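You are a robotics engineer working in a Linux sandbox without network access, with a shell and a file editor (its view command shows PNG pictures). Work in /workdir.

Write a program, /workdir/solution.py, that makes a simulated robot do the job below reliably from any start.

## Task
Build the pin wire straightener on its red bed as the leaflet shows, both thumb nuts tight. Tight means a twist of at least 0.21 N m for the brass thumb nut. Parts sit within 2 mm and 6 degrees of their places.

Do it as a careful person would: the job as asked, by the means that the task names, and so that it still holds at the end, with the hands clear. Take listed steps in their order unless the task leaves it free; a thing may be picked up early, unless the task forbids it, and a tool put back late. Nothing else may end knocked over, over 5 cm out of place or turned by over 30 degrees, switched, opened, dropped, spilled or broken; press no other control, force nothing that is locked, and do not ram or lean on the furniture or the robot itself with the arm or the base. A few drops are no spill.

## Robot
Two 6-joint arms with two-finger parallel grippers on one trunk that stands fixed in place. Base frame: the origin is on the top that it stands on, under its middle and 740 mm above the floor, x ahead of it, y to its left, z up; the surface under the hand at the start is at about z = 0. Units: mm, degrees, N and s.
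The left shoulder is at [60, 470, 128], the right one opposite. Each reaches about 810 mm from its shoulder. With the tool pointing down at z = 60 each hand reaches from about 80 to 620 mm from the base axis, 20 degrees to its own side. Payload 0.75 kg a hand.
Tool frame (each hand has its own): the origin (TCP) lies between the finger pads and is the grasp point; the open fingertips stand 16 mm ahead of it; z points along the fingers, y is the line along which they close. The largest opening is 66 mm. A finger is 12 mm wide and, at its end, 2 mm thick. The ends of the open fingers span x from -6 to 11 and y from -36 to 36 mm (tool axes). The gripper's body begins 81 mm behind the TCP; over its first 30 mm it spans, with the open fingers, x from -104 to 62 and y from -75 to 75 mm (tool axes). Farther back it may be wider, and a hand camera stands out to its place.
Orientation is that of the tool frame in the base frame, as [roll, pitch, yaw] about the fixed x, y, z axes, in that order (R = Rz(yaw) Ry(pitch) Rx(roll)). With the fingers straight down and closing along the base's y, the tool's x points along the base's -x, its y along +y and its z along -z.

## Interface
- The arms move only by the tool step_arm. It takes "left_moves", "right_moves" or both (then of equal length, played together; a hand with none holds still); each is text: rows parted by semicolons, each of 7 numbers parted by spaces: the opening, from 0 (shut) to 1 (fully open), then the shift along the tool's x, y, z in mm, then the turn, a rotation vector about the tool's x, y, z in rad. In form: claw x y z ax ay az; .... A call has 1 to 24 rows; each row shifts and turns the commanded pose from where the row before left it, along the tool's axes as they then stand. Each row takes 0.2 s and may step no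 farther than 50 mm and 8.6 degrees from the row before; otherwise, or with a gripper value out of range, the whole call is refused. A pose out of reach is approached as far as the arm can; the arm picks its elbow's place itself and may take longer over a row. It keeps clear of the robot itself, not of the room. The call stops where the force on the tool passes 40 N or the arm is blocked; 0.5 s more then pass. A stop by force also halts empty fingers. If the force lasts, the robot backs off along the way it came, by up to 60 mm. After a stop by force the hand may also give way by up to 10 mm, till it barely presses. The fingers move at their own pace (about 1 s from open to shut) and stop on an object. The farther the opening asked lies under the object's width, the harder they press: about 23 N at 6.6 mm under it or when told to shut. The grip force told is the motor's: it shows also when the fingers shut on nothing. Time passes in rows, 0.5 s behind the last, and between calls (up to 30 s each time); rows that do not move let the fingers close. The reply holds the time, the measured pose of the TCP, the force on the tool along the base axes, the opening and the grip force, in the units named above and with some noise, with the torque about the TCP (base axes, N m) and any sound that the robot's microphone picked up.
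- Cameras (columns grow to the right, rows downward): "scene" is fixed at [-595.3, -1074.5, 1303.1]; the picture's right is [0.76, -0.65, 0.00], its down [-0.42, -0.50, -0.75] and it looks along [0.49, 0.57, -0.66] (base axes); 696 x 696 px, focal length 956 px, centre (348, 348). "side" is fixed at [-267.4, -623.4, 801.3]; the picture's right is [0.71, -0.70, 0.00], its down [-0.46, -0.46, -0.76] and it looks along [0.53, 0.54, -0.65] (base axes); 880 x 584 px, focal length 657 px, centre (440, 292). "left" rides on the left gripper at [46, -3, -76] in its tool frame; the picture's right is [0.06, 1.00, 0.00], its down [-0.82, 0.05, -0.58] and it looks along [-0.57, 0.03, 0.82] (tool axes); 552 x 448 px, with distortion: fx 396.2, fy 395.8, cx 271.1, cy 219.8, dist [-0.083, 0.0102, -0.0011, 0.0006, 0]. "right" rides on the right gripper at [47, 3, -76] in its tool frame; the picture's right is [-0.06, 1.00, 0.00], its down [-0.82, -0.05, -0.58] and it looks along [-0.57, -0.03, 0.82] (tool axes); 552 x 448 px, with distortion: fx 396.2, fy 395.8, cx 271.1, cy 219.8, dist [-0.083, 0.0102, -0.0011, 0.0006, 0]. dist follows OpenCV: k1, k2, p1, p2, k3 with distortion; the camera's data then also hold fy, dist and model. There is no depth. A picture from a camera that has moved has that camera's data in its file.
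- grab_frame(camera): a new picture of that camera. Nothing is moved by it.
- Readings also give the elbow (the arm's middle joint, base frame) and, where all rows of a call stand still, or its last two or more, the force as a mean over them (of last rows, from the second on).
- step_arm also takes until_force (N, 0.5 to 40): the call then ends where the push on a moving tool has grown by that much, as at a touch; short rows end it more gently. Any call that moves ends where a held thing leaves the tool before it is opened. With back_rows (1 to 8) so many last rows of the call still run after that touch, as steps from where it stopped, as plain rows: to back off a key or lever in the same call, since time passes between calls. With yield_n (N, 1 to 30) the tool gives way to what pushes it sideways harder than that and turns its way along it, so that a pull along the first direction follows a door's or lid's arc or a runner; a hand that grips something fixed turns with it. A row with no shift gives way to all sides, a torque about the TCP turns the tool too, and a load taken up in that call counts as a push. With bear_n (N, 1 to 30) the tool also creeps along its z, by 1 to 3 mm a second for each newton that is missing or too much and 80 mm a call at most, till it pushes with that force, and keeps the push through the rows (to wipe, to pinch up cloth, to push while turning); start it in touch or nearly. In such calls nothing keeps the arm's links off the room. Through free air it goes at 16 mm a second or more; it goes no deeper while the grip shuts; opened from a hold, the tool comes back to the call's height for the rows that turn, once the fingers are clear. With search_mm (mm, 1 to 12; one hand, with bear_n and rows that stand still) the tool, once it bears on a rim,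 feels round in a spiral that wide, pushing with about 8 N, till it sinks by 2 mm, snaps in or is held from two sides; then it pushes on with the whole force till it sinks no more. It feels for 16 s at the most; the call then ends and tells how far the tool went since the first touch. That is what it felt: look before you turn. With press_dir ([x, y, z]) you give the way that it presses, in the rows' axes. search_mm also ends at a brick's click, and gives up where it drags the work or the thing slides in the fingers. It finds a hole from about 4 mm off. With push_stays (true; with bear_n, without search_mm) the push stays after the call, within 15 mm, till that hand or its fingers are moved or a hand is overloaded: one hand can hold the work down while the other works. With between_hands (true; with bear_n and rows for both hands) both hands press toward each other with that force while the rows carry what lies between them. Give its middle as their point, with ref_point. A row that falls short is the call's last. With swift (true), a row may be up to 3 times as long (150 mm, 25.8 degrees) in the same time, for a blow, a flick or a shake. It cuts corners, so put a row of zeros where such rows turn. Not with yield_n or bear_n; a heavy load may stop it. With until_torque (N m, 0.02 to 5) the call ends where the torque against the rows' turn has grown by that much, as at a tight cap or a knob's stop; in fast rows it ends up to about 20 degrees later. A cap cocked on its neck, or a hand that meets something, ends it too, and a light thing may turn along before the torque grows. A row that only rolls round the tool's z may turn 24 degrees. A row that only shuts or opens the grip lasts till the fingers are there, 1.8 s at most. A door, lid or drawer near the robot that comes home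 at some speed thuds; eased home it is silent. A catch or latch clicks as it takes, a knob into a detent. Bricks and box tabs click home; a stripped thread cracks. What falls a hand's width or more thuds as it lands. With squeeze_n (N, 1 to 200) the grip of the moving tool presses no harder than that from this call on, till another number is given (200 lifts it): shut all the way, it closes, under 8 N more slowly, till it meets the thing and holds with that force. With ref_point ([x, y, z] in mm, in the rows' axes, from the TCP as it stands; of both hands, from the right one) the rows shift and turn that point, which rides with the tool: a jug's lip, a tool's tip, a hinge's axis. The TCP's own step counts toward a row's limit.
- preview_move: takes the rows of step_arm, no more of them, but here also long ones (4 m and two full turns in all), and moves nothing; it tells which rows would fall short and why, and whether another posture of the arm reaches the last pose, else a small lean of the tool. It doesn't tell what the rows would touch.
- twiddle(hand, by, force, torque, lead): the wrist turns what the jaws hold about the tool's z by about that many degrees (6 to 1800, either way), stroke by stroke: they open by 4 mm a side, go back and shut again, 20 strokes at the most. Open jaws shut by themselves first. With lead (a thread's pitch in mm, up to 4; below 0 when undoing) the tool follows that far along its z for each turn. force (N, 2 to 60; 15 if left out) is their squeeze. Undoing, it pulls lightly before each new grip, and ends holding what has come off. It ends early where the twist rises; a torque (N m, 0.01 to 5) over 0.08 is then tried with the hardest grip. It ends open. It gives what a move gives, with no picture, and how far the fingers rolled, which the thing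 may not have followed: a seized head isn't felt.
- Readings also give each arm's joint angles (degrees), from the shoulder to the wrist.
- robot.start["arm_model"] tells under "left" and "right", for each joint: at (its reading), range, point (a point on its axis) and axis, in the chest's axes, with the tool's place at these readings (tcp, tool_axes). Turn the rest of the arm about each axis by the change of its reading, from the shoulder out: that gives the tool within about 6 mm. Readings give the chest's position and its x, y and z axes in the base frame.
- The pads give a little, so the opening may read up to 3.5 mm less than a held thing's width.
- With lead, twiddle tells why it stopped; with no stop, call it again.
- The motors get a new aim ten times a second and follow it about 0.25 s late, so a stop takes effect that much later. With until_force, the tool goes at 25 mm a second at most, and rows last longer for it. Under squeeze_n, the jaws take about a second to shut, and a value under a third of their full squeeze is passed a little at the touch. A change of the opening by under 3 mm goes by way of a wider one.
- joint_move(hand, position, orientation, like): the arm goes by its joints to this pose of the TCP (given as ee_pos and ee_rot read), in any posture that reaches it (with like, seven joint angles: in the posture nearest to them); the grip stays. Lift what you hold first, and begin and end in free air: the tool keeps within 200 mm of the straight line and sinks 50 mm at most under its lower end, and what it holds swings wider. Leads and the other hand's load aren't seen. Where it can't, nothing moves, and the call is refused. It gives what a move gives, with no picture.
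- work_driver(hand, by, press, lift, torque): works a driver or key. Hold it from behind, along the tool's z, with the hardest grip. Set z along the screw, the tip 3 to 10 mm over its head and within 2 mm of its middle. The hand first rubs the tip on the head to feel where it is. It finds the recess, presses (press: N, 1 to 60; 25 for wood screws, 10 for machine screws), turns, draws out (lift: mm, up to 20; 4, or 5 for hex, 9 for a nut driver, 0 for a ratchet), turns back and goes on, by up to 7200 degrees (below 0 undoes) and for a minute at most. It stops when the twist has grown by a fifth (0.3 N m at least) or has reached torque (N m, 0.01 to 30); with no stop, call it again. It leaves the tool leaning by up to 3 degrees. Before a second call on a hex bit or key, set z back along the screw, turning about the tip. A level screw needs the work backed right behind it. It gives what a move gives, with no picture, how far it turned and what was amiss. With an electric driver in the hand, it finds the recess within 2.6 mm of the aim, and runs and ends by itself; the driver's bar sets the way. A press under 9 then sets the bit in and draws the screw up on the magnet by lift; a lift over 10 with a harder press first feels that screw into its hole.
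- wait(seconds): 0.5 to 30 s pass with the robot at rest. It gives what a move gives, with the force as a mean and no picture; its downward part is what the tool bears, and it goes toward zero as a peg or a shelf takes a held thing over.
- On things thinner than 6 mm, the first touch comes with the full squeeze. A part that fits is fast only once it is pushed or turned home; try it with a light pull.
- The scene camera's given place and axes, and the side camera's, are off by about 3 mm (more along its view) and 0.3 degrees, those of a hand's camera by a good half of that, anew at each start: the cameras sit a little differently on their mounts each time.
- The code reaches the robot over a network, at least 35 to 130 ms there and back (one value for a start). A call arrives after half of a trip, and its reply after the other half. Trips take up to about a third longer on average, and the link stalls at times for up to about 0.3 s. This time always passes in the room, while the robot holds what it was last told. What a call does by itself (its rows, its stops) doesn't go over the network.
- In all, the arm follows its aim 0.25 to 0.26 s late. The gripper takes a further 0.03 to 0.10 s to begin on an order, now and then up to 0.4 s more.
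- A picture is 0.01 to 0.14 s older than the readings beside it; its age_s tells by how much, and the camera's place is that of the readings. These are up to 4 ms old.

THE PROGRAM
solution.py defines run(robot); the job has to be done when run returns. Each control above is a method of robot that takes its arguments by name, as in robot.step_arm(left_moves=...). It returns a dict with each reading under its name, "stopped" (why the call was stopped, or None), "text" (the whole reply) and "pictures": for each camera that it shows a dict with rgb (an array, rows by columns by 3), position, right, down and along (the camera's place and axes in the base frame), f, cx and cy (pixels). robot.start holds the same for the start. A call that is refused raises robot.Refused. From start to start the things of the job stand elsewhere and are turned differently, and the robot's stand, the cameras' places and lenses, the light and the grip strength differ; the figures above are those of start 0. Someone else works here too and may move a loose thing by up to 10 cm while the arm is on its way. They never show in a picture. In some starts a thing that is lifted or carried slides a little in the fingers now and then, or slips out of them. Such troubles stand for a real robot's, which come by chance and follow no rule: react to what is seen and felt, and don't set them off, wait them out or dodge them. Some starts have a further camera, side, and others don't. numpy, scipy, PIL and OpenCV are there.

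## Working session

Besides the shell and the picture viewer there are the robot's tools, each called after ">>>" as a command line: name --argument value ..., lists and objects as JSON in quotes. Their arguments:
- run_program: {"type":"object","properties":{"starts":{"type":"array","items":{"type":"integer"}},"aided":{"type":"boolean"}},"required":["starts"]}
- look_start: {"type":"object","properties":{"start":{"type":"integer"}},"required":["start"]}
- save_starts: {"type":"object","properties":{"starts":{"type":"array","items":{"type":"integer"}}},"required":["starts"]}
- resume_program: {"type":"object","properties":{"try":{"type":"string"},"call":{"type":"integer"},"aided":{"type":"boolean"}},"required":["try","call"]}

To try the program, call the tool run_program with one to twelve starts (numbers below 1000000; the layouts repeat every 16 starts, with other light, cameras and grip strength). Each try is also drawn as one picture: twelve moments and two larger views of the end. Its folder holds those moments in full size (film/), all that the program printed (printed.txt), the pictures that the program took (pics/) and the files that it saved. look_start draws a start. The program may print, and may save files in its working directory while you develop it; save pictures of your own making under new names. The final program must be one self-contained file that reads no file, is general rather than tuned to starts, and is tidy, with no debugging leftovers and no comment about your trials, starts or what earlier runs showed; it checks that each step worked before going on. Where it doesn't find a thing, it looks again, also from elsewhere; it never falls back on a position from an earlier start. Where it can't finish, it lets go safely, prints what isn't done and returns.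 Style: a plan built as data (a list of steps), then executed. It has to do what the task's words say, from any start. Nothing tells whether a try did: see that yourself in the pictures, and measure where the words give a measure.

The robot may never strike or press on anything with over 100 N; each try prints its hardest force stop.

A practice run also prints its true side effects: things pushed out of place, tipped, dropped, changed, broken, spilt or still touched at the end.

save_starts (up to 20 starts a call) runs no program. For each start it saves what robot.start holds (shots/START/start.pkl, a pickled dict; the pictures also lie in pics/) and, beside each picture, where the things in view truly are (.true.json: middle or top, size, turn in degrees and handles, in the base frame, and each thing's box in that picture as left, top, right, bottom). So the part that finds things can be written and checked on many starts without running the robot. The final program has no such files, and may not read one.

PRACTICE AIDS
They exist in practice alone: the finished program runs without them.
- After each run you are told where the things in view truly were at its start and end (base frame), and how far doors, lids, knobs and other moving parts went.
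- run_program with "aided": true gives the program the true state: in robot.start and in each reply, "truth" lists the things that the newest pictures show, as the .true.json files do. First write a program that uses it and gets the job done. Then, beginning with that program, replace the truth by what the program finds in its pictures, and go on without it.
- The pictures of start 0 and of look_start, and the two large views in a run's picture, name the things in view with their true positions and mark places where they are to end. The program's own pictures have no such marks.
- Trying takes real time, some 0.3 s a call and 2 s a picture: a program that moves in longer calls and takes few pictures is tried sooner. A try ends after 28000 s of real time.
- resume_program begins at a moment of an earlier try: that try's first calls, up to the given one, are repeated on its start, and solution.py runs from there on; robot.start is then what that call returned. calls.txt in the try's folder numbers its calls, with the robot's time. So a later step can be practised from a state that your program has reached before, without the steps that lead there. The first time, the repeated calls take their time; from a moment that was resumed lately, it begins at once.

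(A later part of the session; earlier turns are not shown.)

>>> run_program --starts '[172,19,1023,1039,1036,1002,1027,1020,1011,1014,1006,1029]' --aided true

```text
start 172: the program ran to its end; ended at 1200 s after 1139 calls; force stops 0; side effects: none; picture: runs/044_start172/film.png
truly, at the start (base frame, mm): roller axle middle [380.0, 324.0, 34.0], turned -90.0 degrees; brass spacer middle [262.0, -32.0, 5.0], turned 92.0 degrees; grooved roller middle [197.0, -222.0, 9.0], turned 115.0 degrees; roller axle middle [380.0, 282.0, 34.0], turned -90.0 degrees; brass spacer middle [313.0, 229.0, 5.0], turned 98.0 degrees; grooved roller middle [281.0, -473.0, 9.0], turned 29.0 degrees; roller axle middle [380.0, 240.0, 34.0], turned -90.0 degrees; brass spacer middle [401.0, -46.0, 5.0], turned 164.0 degrees; grooved roller middle [493.0, -411.0, 9.0], turned 42.0 degrees; roller axle middle [380.0, 198.0, 34.0], turned -90.0 degrees; brass spacer middle [425.0, 104.0, 5.0], turned 119.0 degrees; grooved roller middle [31.0, -326.0, 9.0], turned 56.0 degrees; roller axle middle [380.0, 156.0, 34.0], turned -90.0 degrees; brass spacer middle [450.0, -70.0, 5.0], turned 64.0 degrees; grooved roller middle [166.0, -360.0, 9.0], turned -127.0 degrees; black bridge plate middle [400.0, -330.0, 21.0], turned -90.0 degrees
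truly, at the end (base frame, mm): roller axle middle [347.0, 16.0, 32.0], turned -126.0 degrees; brass spacer middle [313.0, -68.0, 25.0], turned 144.0 degrees; grooved roller middle [348.0, -40.0, 38.0], turned 55.0 degrees; roller axle middle [313.0, -12.0, 32.0], turned -123.0 degrees; brass spacer middle [347.0, 16.0, 25.0], turned 82.0 degrees; grooved roller middle [347.0, 15.0, 38.0], turned 150.0 degrees; roller axle middle [348.0, -40.0, 32.0], turned -136.0 degrees; grooved roller middle [348.0, -96.0, 38.0], turned 140.0 degrees; roller axle middle [312.0, -68.0, 32.0], turned -146.0 degrees; brass spacer middle [312.0, -12.0, 25.0], turned 112.0 degrees; grooved roller middle [312.0, -12.0, 38.0], turned -101.0 degrees; roller axle middle [347.0, -96.0, 32.0], turned -156.0 degrees; brass spacer middle [347.0, -40.0, 25.0], turned 72.0 degrees; grooved roller middle [312.0, -68.0, 38.0], turned 24.0 degrees; black bridge plate middle [330.0, -41.0, 51.0], turned -90.0 degrees; brass thumb nut middle [330.0, 58.0, 62.0], turned 169.0 degrees

start 19: the program ran to its end; ended at 1055 s after 992 calls; force stops 0; side effects: none; picture: runs/044_start19/film.png
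truly, at the start (base frame, mm): roller axle middle [380.0, 324.0, 34.0], turned -90.0 degrees; brass spacer middle [410.0, -46.0, 5.0], turned 67.0 degrees; grooved roller middle [247.0, -90.0, 9.0], turned 65.0 degrees; roller axle middle [380.0, 282.0, 34.0], turned -90.0 degrees; brass spacer middle [323.0, 200.0, 5.0], turned -126.0 degrees; grooved roller middle [129.0, -172.0, 9.0], turned -170.0 degrees; roller axle middle [380.0, 240.0, 34.0], turned -90.0 degrees; brass spacer middle [238.0, 303.0, 5.0], turned 29.0 degrees; grooved roller middle [421.0, -102.0, 9.0], turned 57.0 degrees; roller axle middle [380.0, 198.0, 34.0], turned -90.0 degrees; brass spacer middle [263.0, 53.0, 5.0], turned -25.0 degrees; grooved roller middle [541.0, -357.0, 9.0], turned -178.0 degrees; roller axle middle [380.0, 156.0, 34.0], turned -90.0 degrees; brass spacer middle [103.0, 225.0, 5.0], turned -165.0 degrees; grooved roller middle [62.0, -295.0, 9.0], turned -96.0 degrees; black bridge plate middle [400.0, -330.0, 21.0], turned -90.0 degrees
truly, at the end (base frame, mm): roller axle middle [348.0, 16.0, 32.0], turned -120.0 degrees; brass spacer middle [347.0, -96.0, 25.0], turned 98.0 degrees; grooved roller middle [313.0, -68.0, 38.0], turned 43.0 degrees; roller axle middle [313.0, -12.0, 32.0], turned -125.0 degrees; brass spacer middle [348.0, -40.0, 25.0], turned -163.0 degrees; grooved roller middle [313.0, -13.0, 38.0], turned 112.0 degrees; roller axle middle [348.0, -40.0, 32.0], turned -146.0 degrees; grooved roller middle [348.0, -40.0, 38.0], turned 13.0 degrees; roller axle middle [313.0, -68.0, 32.0], turned -148.0 degrees; brass spacer middle [313.0, -68.0, 25.0], turned 35.0 degrees; grooved roller middle [347.0, -96.0, 38.0], turned -90.0 degrees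; roller axle middle [347.0, -96.0, 32.0], turned -147.0 degrees; grooved roller middle [348.0, 16.0, 38.0], turned 98.0 degrees; black bridge plate middle [330.0, -40.0, 51.0], turned -90.0 degrees; brass thumb nut middle [330.0, 58.0, 62.0], turned -53.0 degrees; brass thumb nut middle [330.0, -138.0, 62.0], turned -153.0 degrees

start 1023: the program ran to its end; ended at 1192 s after 1062 calls; force stops 0; side effects: none; picture: runs/044_start1023/film.png
truly, at the start (base frame, mm): roller axle middle [380.0, 374.0, 34.0], turned -90.0 degrees; brass spacer middle [225.0, 58.0, 5.0], turned -146.0 degrees; grooved roller middle [121.0, 1.0, 9.0], turned 15.0 degrees; roller axle middle [380.0, 332.0, 34.0], turned -90.0 degrees; brass spacer middle [238.0, 430.0, 5.0], turned -53.0 degrees; grooved roller middle [257.0, -293.0, 9.0], turned 80.0 degrees; roller axle middle [380.0, 290.0, 34.0], turned -90.0 degrees; brass spacer middle [392.0, 157.0, 5.0], turned 172.0 degrees; grooved roller middle [443.0, -37.0, 9.0], turned 32.0 degrees; roller axle middle [380.0, 248.0, 34.0], turned -90.0 degrees; brass spacer middle [423.0, 206.0, 5.0], turned -65.0 degrees; grooved roller middle [224.0, -12.0, 9.0], turned -50.0 degrees; roller axle middle [380.0, 206.0, 34.0], turned -90.0 degrees; brass spacer middle [274.0, 250.0, 5.0], turned -173.0 degrees; grooved roller middle [534.0, -251.0, 9.0], turned 117.0 degrees; black bridge plate middle [400.0, -280.0, 21.0], turned -90.0 degrees
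truly, at the end (base frame, mm): roller axle middle [347.0, 66.0, 32.0], turned -127.0 degrees; brass spacer middle [347.0, -46.0, 25.0], turned -162.0 degrees; grooved roller middle [313.0, 39.0, 38.0], turned 52.0 degrees; roller axle middle [313.0, 38.0, 32.0], turned -127.0 degrees; brass spacer middle [348.0, 66.0, 25.0], turned -99.0 degrees; grooved roller middle [347.0, -45.0, 38.0], turned 148.0 degrees; roller axle middle [347.0, 11.0, 32.0], turned -126.0 degrees; brass spacer middle [313.0, -18.0, 25.0], turned 51.0 degrees; grooved roller middle [347.0, 11.0, 38.0], turned 61.0 degrees; roller axle middle [313.0, -18.0, 32.0], turned -125.0 degrees; brass spacer middle [347.0, 11.0, 25.0], turned 46.0 degrees; grooved roller middle [313.0, -18.0, 38.0], turned -110.0 degrees; roller axle middle [347.0, -46.0, 32.0], turned -125.0 degrees; brass spacer middle [313.0, 38.0, 25.0], turned 179.0 degrees; grooved roller middle [347.0, 67.0, 38.0], turned 169.0 degrees; black bridge plate middle [330.0, 11.0, 51.0], turned -90.0 degrees

start 1039: the program ran to its end; ended at 1176 s after 1115 calls; force stops 0; side effects: none; picture: runs/044_start1039/film.png
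truly, at the start (base frame, mm): roller axle middle [380.0, 374.0, 34.0], turned -90.0 degrees; brass spacer middle [225.0, 58.0, 5.0], turned -146.0 degrees; grooved roller middle [121.0, 1.0, 9.0], turned 15.0 degrees; roller axle middle [380.0, 332.0, 34.0], turned -90.0 degrees; brass spacer middle [238.0, 430.0, 5.0], turned -53.0 degrees; grooved roller middle [257.0, -293.0, 9.0], turned 80.0 degrees; roller axle middle [380.0, 290.0, 34.0], turned -90.0 degrees; brass spacer middle [392.0, 157.0, 5.0], turned 172.0 degrees; grooved roller middle [443.0, -37.0, 9.0], turned 32.0 degrees; roller axle middle [380.0, 248.0, 34.0], turned -90.0 degrees; brass spacer middle [423.0, 206.0, 5.0], turned -65.0 degrees; grooved roller middle [224.0, -12.0, 9.0], turned -50.0 degrees; roller axle middle [380.0, 206.0, 34.0], turned -90.0 degrees; brass spacer middle [274.0, 250.0, 5.0], turned -173.0 degrees; grooved roller middle [534.0, -251.0, 9.0], turned 117.0 degrees; black bridge plate middle [400.0, -280.0, 21.0], turned -90.0 degrees
truly, at the end (base frame, mm): roller axle middle [348.0, 66.0, 32.0], turned -124.0 degrees; brass spacer middle [348.0, -45.0, 25.0], turned -154.0 degrees; grooved roller middle [312.0, 39.0, 38.0], turned 52.0 degrees; roller axle middle [312.0, 38.0, 32.0], turned -127.0 degrees; brass spacer middle [348.0, 66.0, 25.0], turned -91.0 degrees; grooved roller middle [348.0, -46.0, 38.0], turned 148.0 degrees; roller axle middle [348.0, 10.0, 32.0], turned -126.0 degrees; brass spacer middle [313.0, -18.0, 25.0], turned 51.0 degrees; grooved roller middle [348.0, 10.0, 38.0], turned 54.0 degrees; roller axle middle [313.0, -18.0, 32.0], turned -126.0 degrees; brass spacer middle [347.0, 10.0, 25.0], turned 47.0 degrees; grooved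 roller middle [313.0, -17.0, 38.0], turned -110.0 degrees; roller axle middle [348.0, -46.0, 32.0], turned -125.0 degrees; brass spacer middle [313.0, 38.0, 25.0], turned 170.0 degrees; grooved roller middle [348.0, 67.0, 38.0], turned 177.0 degrees; black bridge plate middle [329.0, 10.0, 51.0], turned -90.0 degrees

start 1036: the program ran to its end; ended at 1159 s after 1004 calls; force stops 0; side effects: none; picture: runs/044_start1036/film.png
truly, at the start (base frame, mm): roller axle middle [380.0, 324.0, 34.0], turned -90.0 degrees; brass spacer middle [262.0, -32.0, 5.0], turned 92.0 degrees; grooved roller middle [197.0, -222.0, 9.0], turned 115.0 degrees; roller axle middle [380.0, 282.0, 34.0], turned -90.0 degrees; brass spacer middle [313.0, 229.0, 5.0], turned 98.0 degrees; grooved roller middle [281.0, -473.0, 9.0], turned 29.0 degrees; roller axle middle [380.0, 240.0, 34.0], turned -90.0 degrees; brass spacer middle [401.0, -46.0, 5.0], turned 164.0 degrees; grooved roller middle [493.0, -411.0, 9.0], turned 42.0 degrees; roller axle middle [380.0, 198.0, 34.0], turned -90.0 degrees; brass spacer middle [425.0, 104.0, 5.0], turned 119.0 degrees; grooved roller middle [31.0, -326.0, 9.0], turned 56.0 degrees; roller axle middle [380.0, 156.0, 34.0], turned -90.0 degrees; brass spacer middle [450.0, -70.0, 5.0], turned 64.0 degrees; grooved roller middle [166.0, -360.0, 9.0], turned -127.0 degrees; black bridge plate middle [400.0, -330.0, 21.0], turned -90.0 degrees
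truly, at the end (base frame, mm): roller axle middle [348.0, 16.0, 32.0], turned -124.0 degrees; grooved roller middle [347.0, -40.0, 38.0], turned 55.0 degrees; roller axle middle [313.0, -12.0, 32.0], turned -124.0 degrees; brass spacer middle [348.0, 16.0, 25.0], turned 83.0 degrees; grooved roller middle [348.0, 17.0, 38.0], turned 142.0 degrees; roller axle middle [347.0, -40.0, 32.0], turned -134.0 degrees; brass spacer middle [348.0, -96.0, 25.0], turned -142.0 degrees; grooved roller middle [347.0, -96.0, 38.0], turned 140.0 degrees; roller axle middle [313.0, -68.0, 32.0], turned -135.0 degrees; brass spacer middle [312.0, -12.0, 25.0], turned 104.0 degrees; grooved roller middle [313.0, -11.0, 38.0], turned 138.0 degrees; roller axle middle [347.0, -96.0, 32.0], turned -144.0 degrees; brass spacer middle [347.0, -40.0, 25.0], turned 70.0 degrees; grooved roller middle [313.0, -67.0, 38.0], turned 22.0 degrees; black bridge plate middle [330.0, -40.0, 51.0], turned -90.0 degrees; brass thumb nut middle [330.0, 58.0, 62.0], turned 73.0 degrees

start 1002: the program ran to its end; ended at 1267 s after 1118 calls; force stops 0; side effects: none; picture: runs/044_start1002/film.png
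truly, at the start (base frame, mm): roller axle middle [380.0, 324.0, 34.0], turned -90.0 degrees; brass spacer middle [354.0, 110.0, 5.0], turned -43.0 degrees; grooved roller middle [153.0, 4.0, 9.0], turned -82.0 degrees; roller axle middle [380.0, 282.0, 34.0], turned -90.0 degrees; brass spacer middle [277.0, 202.0, 5.0], turned 49.0 degrees; grooved roller middle [179.0, -98.0, 9.0], turned 101.0 degrees; roller axle middle [380.0, 240.0, 34.0], turned -90.0 degrees; brass spacer middle [418.0, 159.0, 5.0], turned -81.0 degrees; grooved roller middle [229.0, -295.0, 9.0], turned -12.0 degrees; roller axle middle [380.0, 198.0, 34.0], turned -90.0 degrees; brass spacer middle [262.0, -135.0, 5.0], turned -66.0 degrees; grooved roller middle [324.0, -278.0, 9.0], turned 89.0 degrees; roller axle middle [380.0, 156.0, 34.0], turned -90.0 degrees; brass spacer middle [201.0, 179.0, 5.0], turned -77.0 degrees; grooved roller middle [485.0, -306.0, 9.0], turned 84.0 degrees; black bridge plate middle [400.0, -330.0, 21.0], turned -90.0 degrees
truly, at the end (base frame, mm): roller axle middle [348.0, 16.0, 32.0], turned -124.0 degrees; brass spacer middle [313.0, -68.0, 25.0], turned -14.0 degrees; grooved roller middle [313.0, -68.0, 38.0], turned -151.0 degrees; roller axle middle [313.0, -12.0, 32.0], turned -126.0 degrees; brass spacer middle [313.0, -12.0, 25.0], turned 41.0 degrees; grooved roller middle [348.0, -40.0, 38.0], turned 36.0 degrees; roller axle middle [348.0, -40.0, 32.0], turned -126.0 degrees; grooved roller middle [347.0, -96.0, 38.0], turned 47.0 degrees; roller axle middle [313.0, -68.0, 32.0], turned -138.0 degrees; brass spacer middle [347.0, -96.0, 25.0], turned -21.0 degrees; grooved roller middle [313.0, -12.0, 38.0], turned 43.0 degrees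; roller axle middle [348.0, -96.0, 32.0], turned -144.0 degrees; brass spacer middle [348.0, 16.0, 25.0], turned -77.0 degrees; grooved roller middle [348.0, 16.0, 38.0], turned 136.0 degrees; black bridge plate middle [331.0, -40.0, 51.0], turned -90.0 degrees; brass thumb nut middle [330.0, -138.0, 62.0], turned -114.0 degrees

start 1027: the program ran to its end; ended at 1059 s after 968 calls; force stops 0; side effects: none; picture: runs/044_start1027/film.png
truly, at the start (base frame, mm): roller axle middle [380.0, 324.0, 34.0], turned -90.0 degrees; brass spacer middle [410.0, -46.0, 5.0], turned 67.0 degrees; grooved roller middle [247.0, -90.0, 9.0], turned 65.0 degrees; roller axle middle [380.0, 282.0, 34.0], turned -90.0 degrees; brass spacer middle [323.0, 200.0, 5.0], turned -126.0 degrees; grooved roller middle [129.0, -172.0, 9.0], turned -170.0 degrees; roller axle middle [380.0, 240.0, 34.0], turned -90.0 degrees; brass spacer middle [238.0, 303.0, 5.0], turned 29.0 degrees; grooved roller middle [421.0, -102.0, 9.0], turned 57.0 degrees; roller axle middle [380.0, 198.0, 34.0], turned -90.0 degrees; brass spacer middle [263.0, 53.0, 5.0], turned -25.0 degrees; grooved roller middle [541.0, -357.0, 9.0], turned -178.0 degrees; roller axle middle [380.0, 156.0, 34.0], turned -90.0 degrees; brass spacer middle [103.0, 225.0, 5.0], turned -165.0 degrees; grooved roller middle [62.0, -295.0, 9.0], turned -96.0 degrees; black bridge plate middle [400.0, -330.0, 21.0], turned -90.0 degrees
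truly, at the end (base frame, mm): roller axle middle [347.0, 16.0, 32.0], turned -121.0 degrees; brass spacer middle [348.0, -96.0, 25.0], turned 105.0 degrees; grooved roller middle [312.0, -68.0, 38.0], turned 35.0 degrees; roller axle middle [312.0, -12.0, 32.0], turned -125.0 degrees; brass spacer middle [348.0, -40.0, 25.0], turned -163.0 degrees; grooved roller middle [312.0, -12.0, 38.0], turned 114.0 degrees; roller axle middle [348.0, -40.0, 32.0], turned -131.0 degrees; brass spacer middle [347.0, 15.0, 25.0], turned 14.0 degrees; grooved roller middle [348.0, -40.0, 38.0], turned 12.0 degrees; brass spacer middle [313.0, -68.0, 25.0], turned 21.0 degrees; grooved roller middle [348.0, -96.0, 38.0], turned 65.0 degrees; brass spacer middle [312.0, -12.0, 25.0], turned -90.0 degrees; grooved roller middle [347.0, 16.0, 38.0], turned 106.0 degrees; black bridge plate middle [331.0, -41.0, 51.0], turned -90.0 degrees; brass thumb nut middle [330.0, 58.0, 62.0], turned -52.0 degrees; brass thumb nut middle [330.0, -138.0, 62.0], turned -153.0 degrees

start 1020: the program ran to its end; ended at 1222 s after 1113 calls; force stops 0; side effects: none; picture: runs/044_start1020/film.png
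truly, at the start (base frame, mm): roller axle middle [380.0, 324.0, 34.0], turned -90.0 degrees; brass spacer middle [262.0, -32.0, 5.0], turned 92.0 degrees; grooved roller middle [197.0, -222.0, 9.0], turned 115.0 degrees; roller axle middle [380.0, 282.0, 34.0], turned -90.0 degrees; brass spacer middle [313.0, 229.0, 5.0], turned 98.0 degrees; grooved roller middle [281.0, -473.0, 9.0], turned 29.0 degrees; roller axle middle [380.0, 240.0, 34.0], turned -90.0 degrees; brass spacer middle [401.0, -46.0, 5.0], turned 164.0 degrees; grooved roller middle [493.0, -411.0, 9.0], turned 42.0 degrees; roller axle middle [380.0, 198.0, 34.0], turned -90.0 degrees; brass spacer middle [425.0, 104.0, 5.0], turned 119.0 degrees; grooved roller middle [31.0, -326.0, 9.0], turned 56.0 degrees; roller axle middle [380.0, 156.0, 34.0], turned -90.0 degrees; brass spacer middle [450.0, -70.0, 5.0], turned 64.0 degrees; grooved roller middle [166.0, -360.0, 9.0], turned -127.0 degrees; black bridge plate middle [400.0, -330.0, 21.0], turned -90.0 degrees
truly, at the end (base frame, mm): roller axle middle [347.0, 16.0, 32.0], turned -123.0 degrees; brass spacer middle [312.0, -68.0, 25.0], turned 146.0 degrees; grooved roller middle [347.0, -40.0, 38.0], turned 54.0 degrees; roller axle middle [313.0, -12.0, 32.0], turned -124.0 degrees; brass spacer middle [347.0, 16.0, 25.0], turned 82.0 degrees; grooved roller middle [347.0, 15.0, 38.0], turned 141.0 degrees; roller axle middle [347.0, -40.0, 32.0], turned -134.0 degrees; brass spacer middle [347.0, -96.0, 25.0], turned -128.0 degrees; grooved roller middle [347.0, -96.0, 38.0], turned 140.0 degrees; roller axle middle [312.0, -68.0, 32.0], turned -146.0 degrees; brass spacer middle [313.0, -12.0, 25.0], turned 105.0 degrees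; grooved roller middle [313.0, -12.0, 38.0], turned 131.0 degrees; roller axle middle [347.0, -96.0, 32.0], turned -166.0 degrees; grooved roller middle [312.0, -68.0, 38.0], turned -164.0 degrees; black bridge plate middle [330.0, -40.0, 51.0], turned -90.0 degrees; brass thumb nut middle [330.0, 58.0, 62.0], turned -32.0 degrees

start 1011: the program ran to its end; ended at 1208 s after 1085 calls; force stops 0; side effects: none; picture: runs/044_start1011/film.png
truly, at the start (base frame, mm): roller axle middle [380.0, 324.0, 34.0], turned -90.0 degrees; brass spacer middle [410.0, -46.0, 5.0], turned 67.0 degrees; grooved roller middle [247.0, -90.0, 9.0], turned 65.0 degrees; roller axle middle [380.0, 282.0, 34.0], turned -90.0 degrees; brass spacer middle [323.0, 200.0, 5.0], turned -126.0 degrees; grooved roller middle [129.0, -172.0, 9.0], turned -170.0 degrees; roller axle middle [380.0, 240.0, 34.0], turned -90.0 degrees; brass spacer middle [238.0, 303.0, 5.0], turned 29.0 degrees; grooved roller middle [421.0, -102.0, 9.0], turned 57.0 degrees; roller axle middle [380.0, 198.0, 34.0], turned -90.0 degrees; brass spacer middle [263.0, 53.0, 5.0], turned -25.0 degrees; grooved roller middle [541.0, -357.0, 9.0], turned -178.0 degrees; roller axle middle [380.0, 156.0, 34.0], turned -90.0 degrees; brass spacer middle [103.0, 225.0, 5.0], turned -165.0 degrees; grooved roller middle [62.0, -295.0, 9.0], turned -96.0 degrees; black bridge plate middle [400.0, -330.0, 21.0], turned -90.0 degrees
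truly, at the end (base frame, mm): roller axle middle [348.0, 16.0, 32.0], turned -123.0 degrees; grooved roller middle [313.0, -68.0, 38.0], turned 43.0 degrees; roller axle middle [313.0, -12.0, 32.0], turned -126.0 degrees; brass spacer middle [348.0, -40.0, 25.0], turned -163.0 degrees; grooved roller middle [313.0, -12.0, 38.0], turned 173.0 degrees; roller axle middle [347.0, -40.0, 32.0], turned -138.0 degrees; brass spacer middle [348.0, 16.0, 25.0], turned 14.0 degrees; grooved roller middle [347.0, -40.0, 38.0], turned 95.0 degrees; roller axle middle [313.0, -68.0, 32.0], turned -147.0 degrees; brass spacer middle [313.0, -68.0, 25.0], turned 36.0 degrees; grooved roller middle [347.0, -96.0, 38.0], turned -64.0 degrees; roller axle middle [347.0, -96.0, 32.0], turned -147.0 degrees; brass spacer middle [313.0, -12.0, 25.0], turned -90.0 degrees; grooved roller middle [348.0, 17.0, 38.0], turned 106.0 degrees; black bridge plate middle [330.0, -40.0, 51.0], turned -90.0 degrees; brass thumb nut middle [330.0, 58.0, 62.0], turned -52.0 degrees

start 1014: the program ran to its end; ended at 1276 s after 1174 calls; force stops 0; side effects: none; picture: runs/044_start1014/film.png
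truly, at the start (base frame, mm): roller axle middle [330.0, 324.0, 34.0], turned -90.0 degrees; brass spacer middle [361.0, 302.0, 5.0], turned -179.0 degrees; grooved roller middle [158.0, -83.0, 9.0], turned 54.0 degrees; roller axle middle [330.0, 282.0, 34.0], turned -90.0 degrees; brass spacer middle [195.0, 104.0, 5.0], turned 128.0 degrees; grooved roller middle [150.0, -159.0, 9.0], turned 35.0 degrees; roller axle middle [330.0, 240.0, 34.0], turned -90.0 degrees; brass spacer middle [205.0, 289.0, 5.0], turned 120.0 degrees; grooved roller middle [57.0, -267.0, 9.0], turned -173.0 degrees; roller axle middle [330.0, 198.0, 34.0], turned -90.0 degrees; brass spacer middle [58.0, 96.0, 5.0], turned -151.0 degrees; grooved roller middle [496.0, -258.0, 9.0], turned -175.0 degrees; roller axle middle [330.0, 156.0, 34.0], turned -90.0 degrees; brass spacer middle [376.0, 128.0, 5.0], turned -60.0 degrees; grooved roller middle [180.0, -268.0, 9.0], turned -152.0 degrees; black bridge plate middle [350.0, -330.0, 21.0], turned -90.0 degrees
truly, at the end (base frame, mm): roller axle middle [297.0, 16.0, 32.0], turned -122.0 degrees; brass spacer middle [297.0, 16.0, 25.0], turned -96.0 degrees; grooved roller middle [298.0, -39.0, 38.0], turned -19.0 degrees; roller axle middle [263.0, -12.0, 32.0], turned -134.0 degrees; brass spacer middle [297.0, -96.0, 25.0], turned 120.0 degrees; grooved roller middle [263.0, -68.0, 38.0], turned -26.0 degrees; roller axle middle [298.0, -40.0, 32.0], turned -132.0 degrees; brass spacer middle [263.0, -12.0, 25.0], turned 150.0 degrees; grooved roller middle [297.0, 16.0, 38.0], turned 158.0 degrees; roller axle middle [263.0, -68.0, 32.0], turned -134.0 degrees; brass spacer middle [298.0, -39.0, 25.0], turned 180.0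 degrees; grooved roller middle [297.0, -95.0, 38.0], turned 36.0 degrees; roller axle middle [297.0, -96.0, 32.0], turned -150.0 degrees; brass spacer middle [263.0, -68.0, 25.0], turned -106.0 degrees; grooved roller middle [263.0, -12.0, 38.0], turned 156.0 degrees; black bridge plate middle [280.0, -40.0, 51.0], turned -90.0 degrees

start 1006: the program ran to its end; ended at 1255 s after 1159 calls; force stops 0; side effects: none; picture: runs/044_start1006/film.png
truly, at the start (base frame, mm): roller axle middle [380.0, 324.0, 34.0], turned -90.0 degrees; brass spacer middle [355.0, 374.0, 5.0], turned 6.0 degrees; grooved roller middle [226.0, -455.0, 9.0], turned -149.0 degrees; roller axle middle [380.0, 282.0, 34.0], turned -90.0 degrees; brass spacer middle [421.0, -185.0, 5.0], turned -118.0 degrees; grooved roller middle [176.0, -282.0, 9.0], turned 17.0 degrees; roller axle middle [380.0, 240.0, 34.0], turned -90.0 degrees; brass spacer middle [156.0, 47.0, 5.0], turned -98.0 degrees; grooved roller middle [217.0, -97.0, 9.0], turned 71.0 degrees; roller axle middle [380.0, 198.0, 34.0], turned -90.0 degrees; brass spacer middle [222.0, 359.0, 5.0], turned -138.0 degrees; grooved roller middle [563.0, -364.0, 9.0], turned 59.0 degrees; roller axle middle [380.0, 156.0, 34.0], turned -90.0 degrees; brass spacer middle [575.0, 232.0, 5.0], turned 5.0 degrees; grooved roller middle [112.0, -79.0, 9.0], turned 68.0 degrees; black bridge plate middle [400.0, -330.0, 21.0], turned -90.0 degrees
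truly, at the end (base frame, mm): roller axle middle [348.0, 16.0, 32.0], turned -123.0 degrees; brass spacer middle [313.0, -12.0, 25.0], turned -9.0 degrees; grooved roller middle [348.0, 16.0, 38.0], turned 26.0 degrees; roller axle middle [313.0, -13.0, 32.0], turned -147.0 degrees; brass spacer middle [348.0, -96.0, 25.0], turned -125.0 degrees; grooved roller middle [313.0, -13.0, 38.0], turned 71.0 degrees; roller axle middle [348.0, -40.0, 32.0], turned -137.0 degrees; brass spacer middle [313.0, -68.0, 25.0], turned -113.0 degrees; grooved roller middle [348.0, -40.0, 38.0], turned 3.0 degrees; roller axle middle [312.0, -68.0, 32.0], turned -148.0 degrees; brass spacer middle [348.0, 16.0, 25.0], turned -30.0 degrees; grooved roller middle [348.0, -96.0, 38.0], turned -84.0 degrees; roller axle middle [348.0, -96.0, 32.0], turned -158.0 degrees; brass spacer middle [348.0, -40.0, 25.0], turned -17.0 degrees; grooved roller middle [312.0, -68.0, 38.0], turned 0.0 degrees; black bridge plate middle [330.0, -41.0, 51.0], turned -90.0 degrees

start 1029: the program ran to its end; ended at 1155 s after 1044 calls; force stops 0; side effects: none; picture: runs/044_start1029/film.png
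truly, at the start (base frame, mm): roller axle middle [380.0, 474.0, 34.0], turned -90.0 degrees; brass spacer middle [416.0, 345.0, 5.0], turned -18.0 degrees; grooved roller middle [174.0, 153.0, 9.0], turned -57.0 degrees; roller axle middle [380.0, 432.0, 34.0], turned -90.0 degrees; brass spacer middle [398.0, 257.0, 5.0], turned 130.0 degrees; grooved roller middle [179.0, -105.0, 9.0], turned -38.0 degrees; roller axle middle [380.0, 390.0, 34.0], turned -90.0 degrees; brass spacer middle [58.0, 187.0, 5.0], turned 1.0 degrees; grooved roller middle [171.0, -292.0, 9.0], turned 103.0 degrees; roller axle middle [380.0, 348.0, 34.0], turned -90.0 degrees; brass spacer middle [236.0, 323.0, 5.0], turned -61.0 degrees; grooved roller middle [186.0, -186.0, 9.0], turned 91.0 degrees; roller axle middle [380.0, 306.0, 34.0], turned -90.0 degrees; brass spacer middle [453.0, 82.0, 5.0], turned 49.0 degrees; grooved roller middle [295.0, -162.0, 9.0], turned -48.0 degrees; black bridge plate middle [400.0, -180.0, 21.0], turned -90.0 degrees
truly, at the end (base frame, mm): roller axle middle [348.0, 166.0, 32.0], turned -136.0 degrees; grooved roller middle [347.0, 109.0, 38.0], turned 11.0 degrees; roller axle middle [313.0, 137.0, 32.0], turned -127.0 degrees; grooved roller middle [313.0, 82.0, 38.0], turned 45.0 degrees; roller axle middle [347.0, 109.0, 32.0], turned -126.0 degrees; brass spacer middle [348.0, 166.0, 25.0], turned 38.0 degrees; grooved roller middle [348.0, 166.0, 38.0], turned -91.0 degrees; roller axle middle [313.0, 82.0, 32.0], turned -127.0 degrees; brass spacer middle [347.0, 110.0, 25.0], turned -76.0 degrees; grooved roller middle [347.0, 54.0, 38.0], turned -68.0 degrees; roller axle middle [347.0, 54.0, 32.0], turned -115.0 degrees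; brass spacer middle [347.0, 54.0, 25.0], turned 34.0 degrees; grooved roller middle [313.0, 137.0, 38.0], turned 12.0 degrees; black bridge plate middle [331.0, 109.0, 51.0], turned -90.0 degrees; brass thumb nut middle [330.0, 12.0, 62.0], turned -1.0 degrees; brass thumb nut middle [330.0, 208.0, 62.0], turned -88.0 degrees
```

```bash
cd /workdir; for d in runs/044_*; do echo "$d: $(grep -c . $d/printed.txt) $(tail -1 $d/out.txt | cut -c1-30) | $(grep -E 'TROUBLE|NO GLANCE' $d/out.txt | cut -c1-70 | tr '\n' ';')"; grep -E '^\[[0-9 ]+\] calib' $d/out.txt | cut -c1-34 | tr '\n' ' '; echo; done; cat dev/rep.py | head -30
```

```text
runs/044_start1002: 0 [1118 1267] END | [913 1015] TROUBLE the thumb nut is not where it was;
[37 44] calib right 11 0.14 [331.0 [71 86] calib left 11 0.12 [333.57 
runs/044_start1006: 0 [1159 1255] END | [463 480] TROUBLE the fingers did not close well on the spacer;[467 489] TROUBLE the spacer is not where it was;[640 664] TROUBLE the arm was stopped in row 9 (right hand): the held ;
[37 41] calib left 10 0.07 [324.57 [71 81] calib right 11 0.08 [327.7 
runs/044_start1011: 0 [1085 1208] END | [690 734] TROUBLE the fingers did not close well on the roller;[693 739] TROUBLE the roller is not where it was;
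[39 46] calib right 11 0.12 [337.5 [73 88] calib left 11 0.11 [334.3  
runs/044_start1014: 0 [1174 1276] END | 
[37 43] calib right 11 0.1 [276.89 [71 84] calib left 10 0.09 [282.21 
runs/044_start1020: 0 [1113 1222] END | 
[37 41] calib right 11 0.15 [332.8 [71 82] calib left 8 0.11 [334.03  
runs/044_start1023: 0 [1062 1192] END | 
[37 40] calib left 10 0.09 [329.08 [71 82] calib right 11 0.1 [327.29 
runs/044_start1027: 0 [968 1059] END | 
[37 42] calib right 11 0.08 [338.1 [71 83] calib left 11 0.09 [334.68 
runs/044_start1029: 0 [1044 1155] END | 
[39 46] calib left 11 0.08 [330.07 [73 86] calib right 11 0.08 [324.2 
runs/044_start1036: 0 [1004 1159] END | 
[37 45] calib right 11 0.1 [333.15 [71 87] calib left 11 0.1 [334.28  
runs/044_start1039: 0 [1115 1176] END | 
[37 39] calib left 10 0.08 [328.88 [71 78] calib right 11 0.06 [328.1 
runs/044_start172: 0 [1139 1200] END | 
[39 46] calib right 11 0.14 [333.0 [73 86] calib left 11 0.11 [334.32 
runs/044_start19: 0 [992 1055] END | 
[39 46] calib right 11 0.12 [337.9 [73 87] calib left 10 0.11 [334.63 
import sys,glob,re,numpy as np
for d in sorted(glob.glob(f'/workdir/runs/{sys.argv[1]}_*'),key=lambda d:int(d.split('start')[-1])):
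    L=open(d+'/out.txt').read(); tw=[]
    for m in re.finditer(r'tighten [-\d.]+ \[([^\]]*)\]',L):
        a=np.array(m.group(1).split(),float); tw.append(round(float(np.convolve(a,np.ones(3)/3,'valid').max()),2) if len(a)>2 else round(float(a.max(initial=0)),2))
    tr=[re.sub(r'the arm was stopped in row \d+ \(\w+ hand\): ','',t)[:44] for t in re.findall(r'TROUBLE (.*)',L)]
    nuts=re.findall(r'  nut ([\d.]+) ([\d.]+)',L)
    print(d.split('start')[-1],'END' if 'END' in L else 'NOEND','stalls',L.count('STALL'),'twist',tw,'last',nuts[-1] if nuts else None,'snd',re.findall(r'heard: (\w+)',L),tr)
```

```bash
cd /workdir && python3 dev/rep.py 044 | cut -c1-130; python3 dev/strip.py && cp clean.py solution.py && cp clean.py old/clean_045.py && cp -r src old/src_045 && diff old/clean_033.py solution.py; grep -n -E 'LOG|keep_view|pickle|open\(|truth|print\(' solution.py
```

```text
19 END stalls 1 twist [0.38, 0.36] last ('52.91', '0.98') snd [] []
172 END stalls 1 twist [0.31, 0.29, 0.25, 0.34, 0.23] last ('53.77', '0.84') snd [] []
1002 END stalls 0 twist [0.3, 0.34, 0.19, 0.32, 0.28] last ('53.55', '0.96') snd [] ['the thumb nut is not where it was']
1006 END stalls 0 twist [0.35, 0.35, 0.36] last ('52.2', '0.8') snd [] ['the fingers did not close well on the spacer', 'the space
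1011 END stalls 2 twist [0.37, 0.36] last ('54.02', '0.75') snd [] ['the fingers did not close well on the roller', 'the roller is
1014 END stalls 3 twist [0.23, 0.31, 0.31, 0.27, 0.32, 0.32] last ('54.24', '0.94') snd [] []
1020 END stalls 0 twist [0.31, 0.34, 0.0, 0.36] last ('53.84', '0.96') snd [] []
1023 END stalls 2 twist [0.33, 0.4, 0.39] last ('54.16', '0.89') snd [] []
1027 END stalls 0 twist [0.36, 0.37] last ('53.97', '0.92') snd [] []
1029 END stalls 2 twist [0.37, 0.38] last ('54.15', '0.72') snd [] []
1036 END stalls 0 twist [0.32, 0.39, 0.37] last ('53.5', '0.94') snd [] []
1039 END stalls 0 twist [0.29, 0.28, 0.26, 0.3, 0.27] last ('54.53', '0.75') snd [] []
2240 lines; over 120: 0 max 120
unused top ['put', 'tighten']
345a346
> WRIST_END = 126.0
568a570,575
>     def fold(self):
>         """Bend a stretched arm.  With the wrist at the end of its range, the elbow can only give way upward."""
>         cocked = np.array([*self.q[:4], WRIST_END + 2, self.q[5]])
>         self.follow(np.linspace(self.q, cocked, 10))
>         self.send(self.q - self.lag + np.linspace(0, 1, 12)[:, None] ** 2 * [0, -15, 30, 0, 0, 0])
> 
1445c1452
<         """Rough places of the leaflet and the bed from the fixed cameras."""
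---
>         """Begin the map anew with the fixed cameras' views and the leaflet's rough place."""
1447,1448c1454
<         self.bench.leaflet = find_leaflet(self.views)
<         self.bench.bed = next(iter(bed_candidates(self.views)), None)
---
>         self.bench.leaflet, self.bench.bed = find_leaflet(self.views), None
1453a1460
>             self.bench.bed = None
1459a1467,1469
>         for arm in self.arms:
>             if arm.q[2] < JOINT_LOW[2]:
>                 arm.fold()
2185,2194c2195
<     def do(self, step):
<         """Carry out a step; after a mishap, clear the hands and try again."""
<         self.shunned, self.trail = [], []
<         for _ in range(ATTEMPTS):
<             try:
<                 self.clear_hands()
<                 return getattr(self, step.verb)(step)
<             except MISHAPS as trouble:
<                 mishap = trouble
<         raise mishap
---
>     # Trying again
2196,2198c2197,2199
<     def withdraw(self):
<         """Leave the hands empty and clear of the work."""
<         for _ in range(3):
---
>     def attempt(self, action, *arguments, tries=3):
>         """Carry out an action that begins with empty hands; after a mishap, clear them and try again."""
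>         for _ in range(tries):
2201c2202
<                 return self.park()
---
>                 return action(*arguments)
2205a2207,2210
>     def do(self, step):
>         self.shunned, self.trail = [], []
>         self.attempt(getattr(self, step.verb), step, tries=ATTEMPTS)
> 
2224,2225c2229,2230
<         fitter.find_bed()
<         fitter.survey()
---
>         fitter.attempt(fitter.find_bed)
>         fitter.attempt(fitter.survey)
2232c2237
<         fitter.withdraw()
---
>         fitter.attempt(fitter.park)
2235:        print(f"Stopped because {trouble}. Not done: {'; '.join(map(str, steps))}.")
2239:        print(f"The hands are not clear of the work, because {trouble}.")
```

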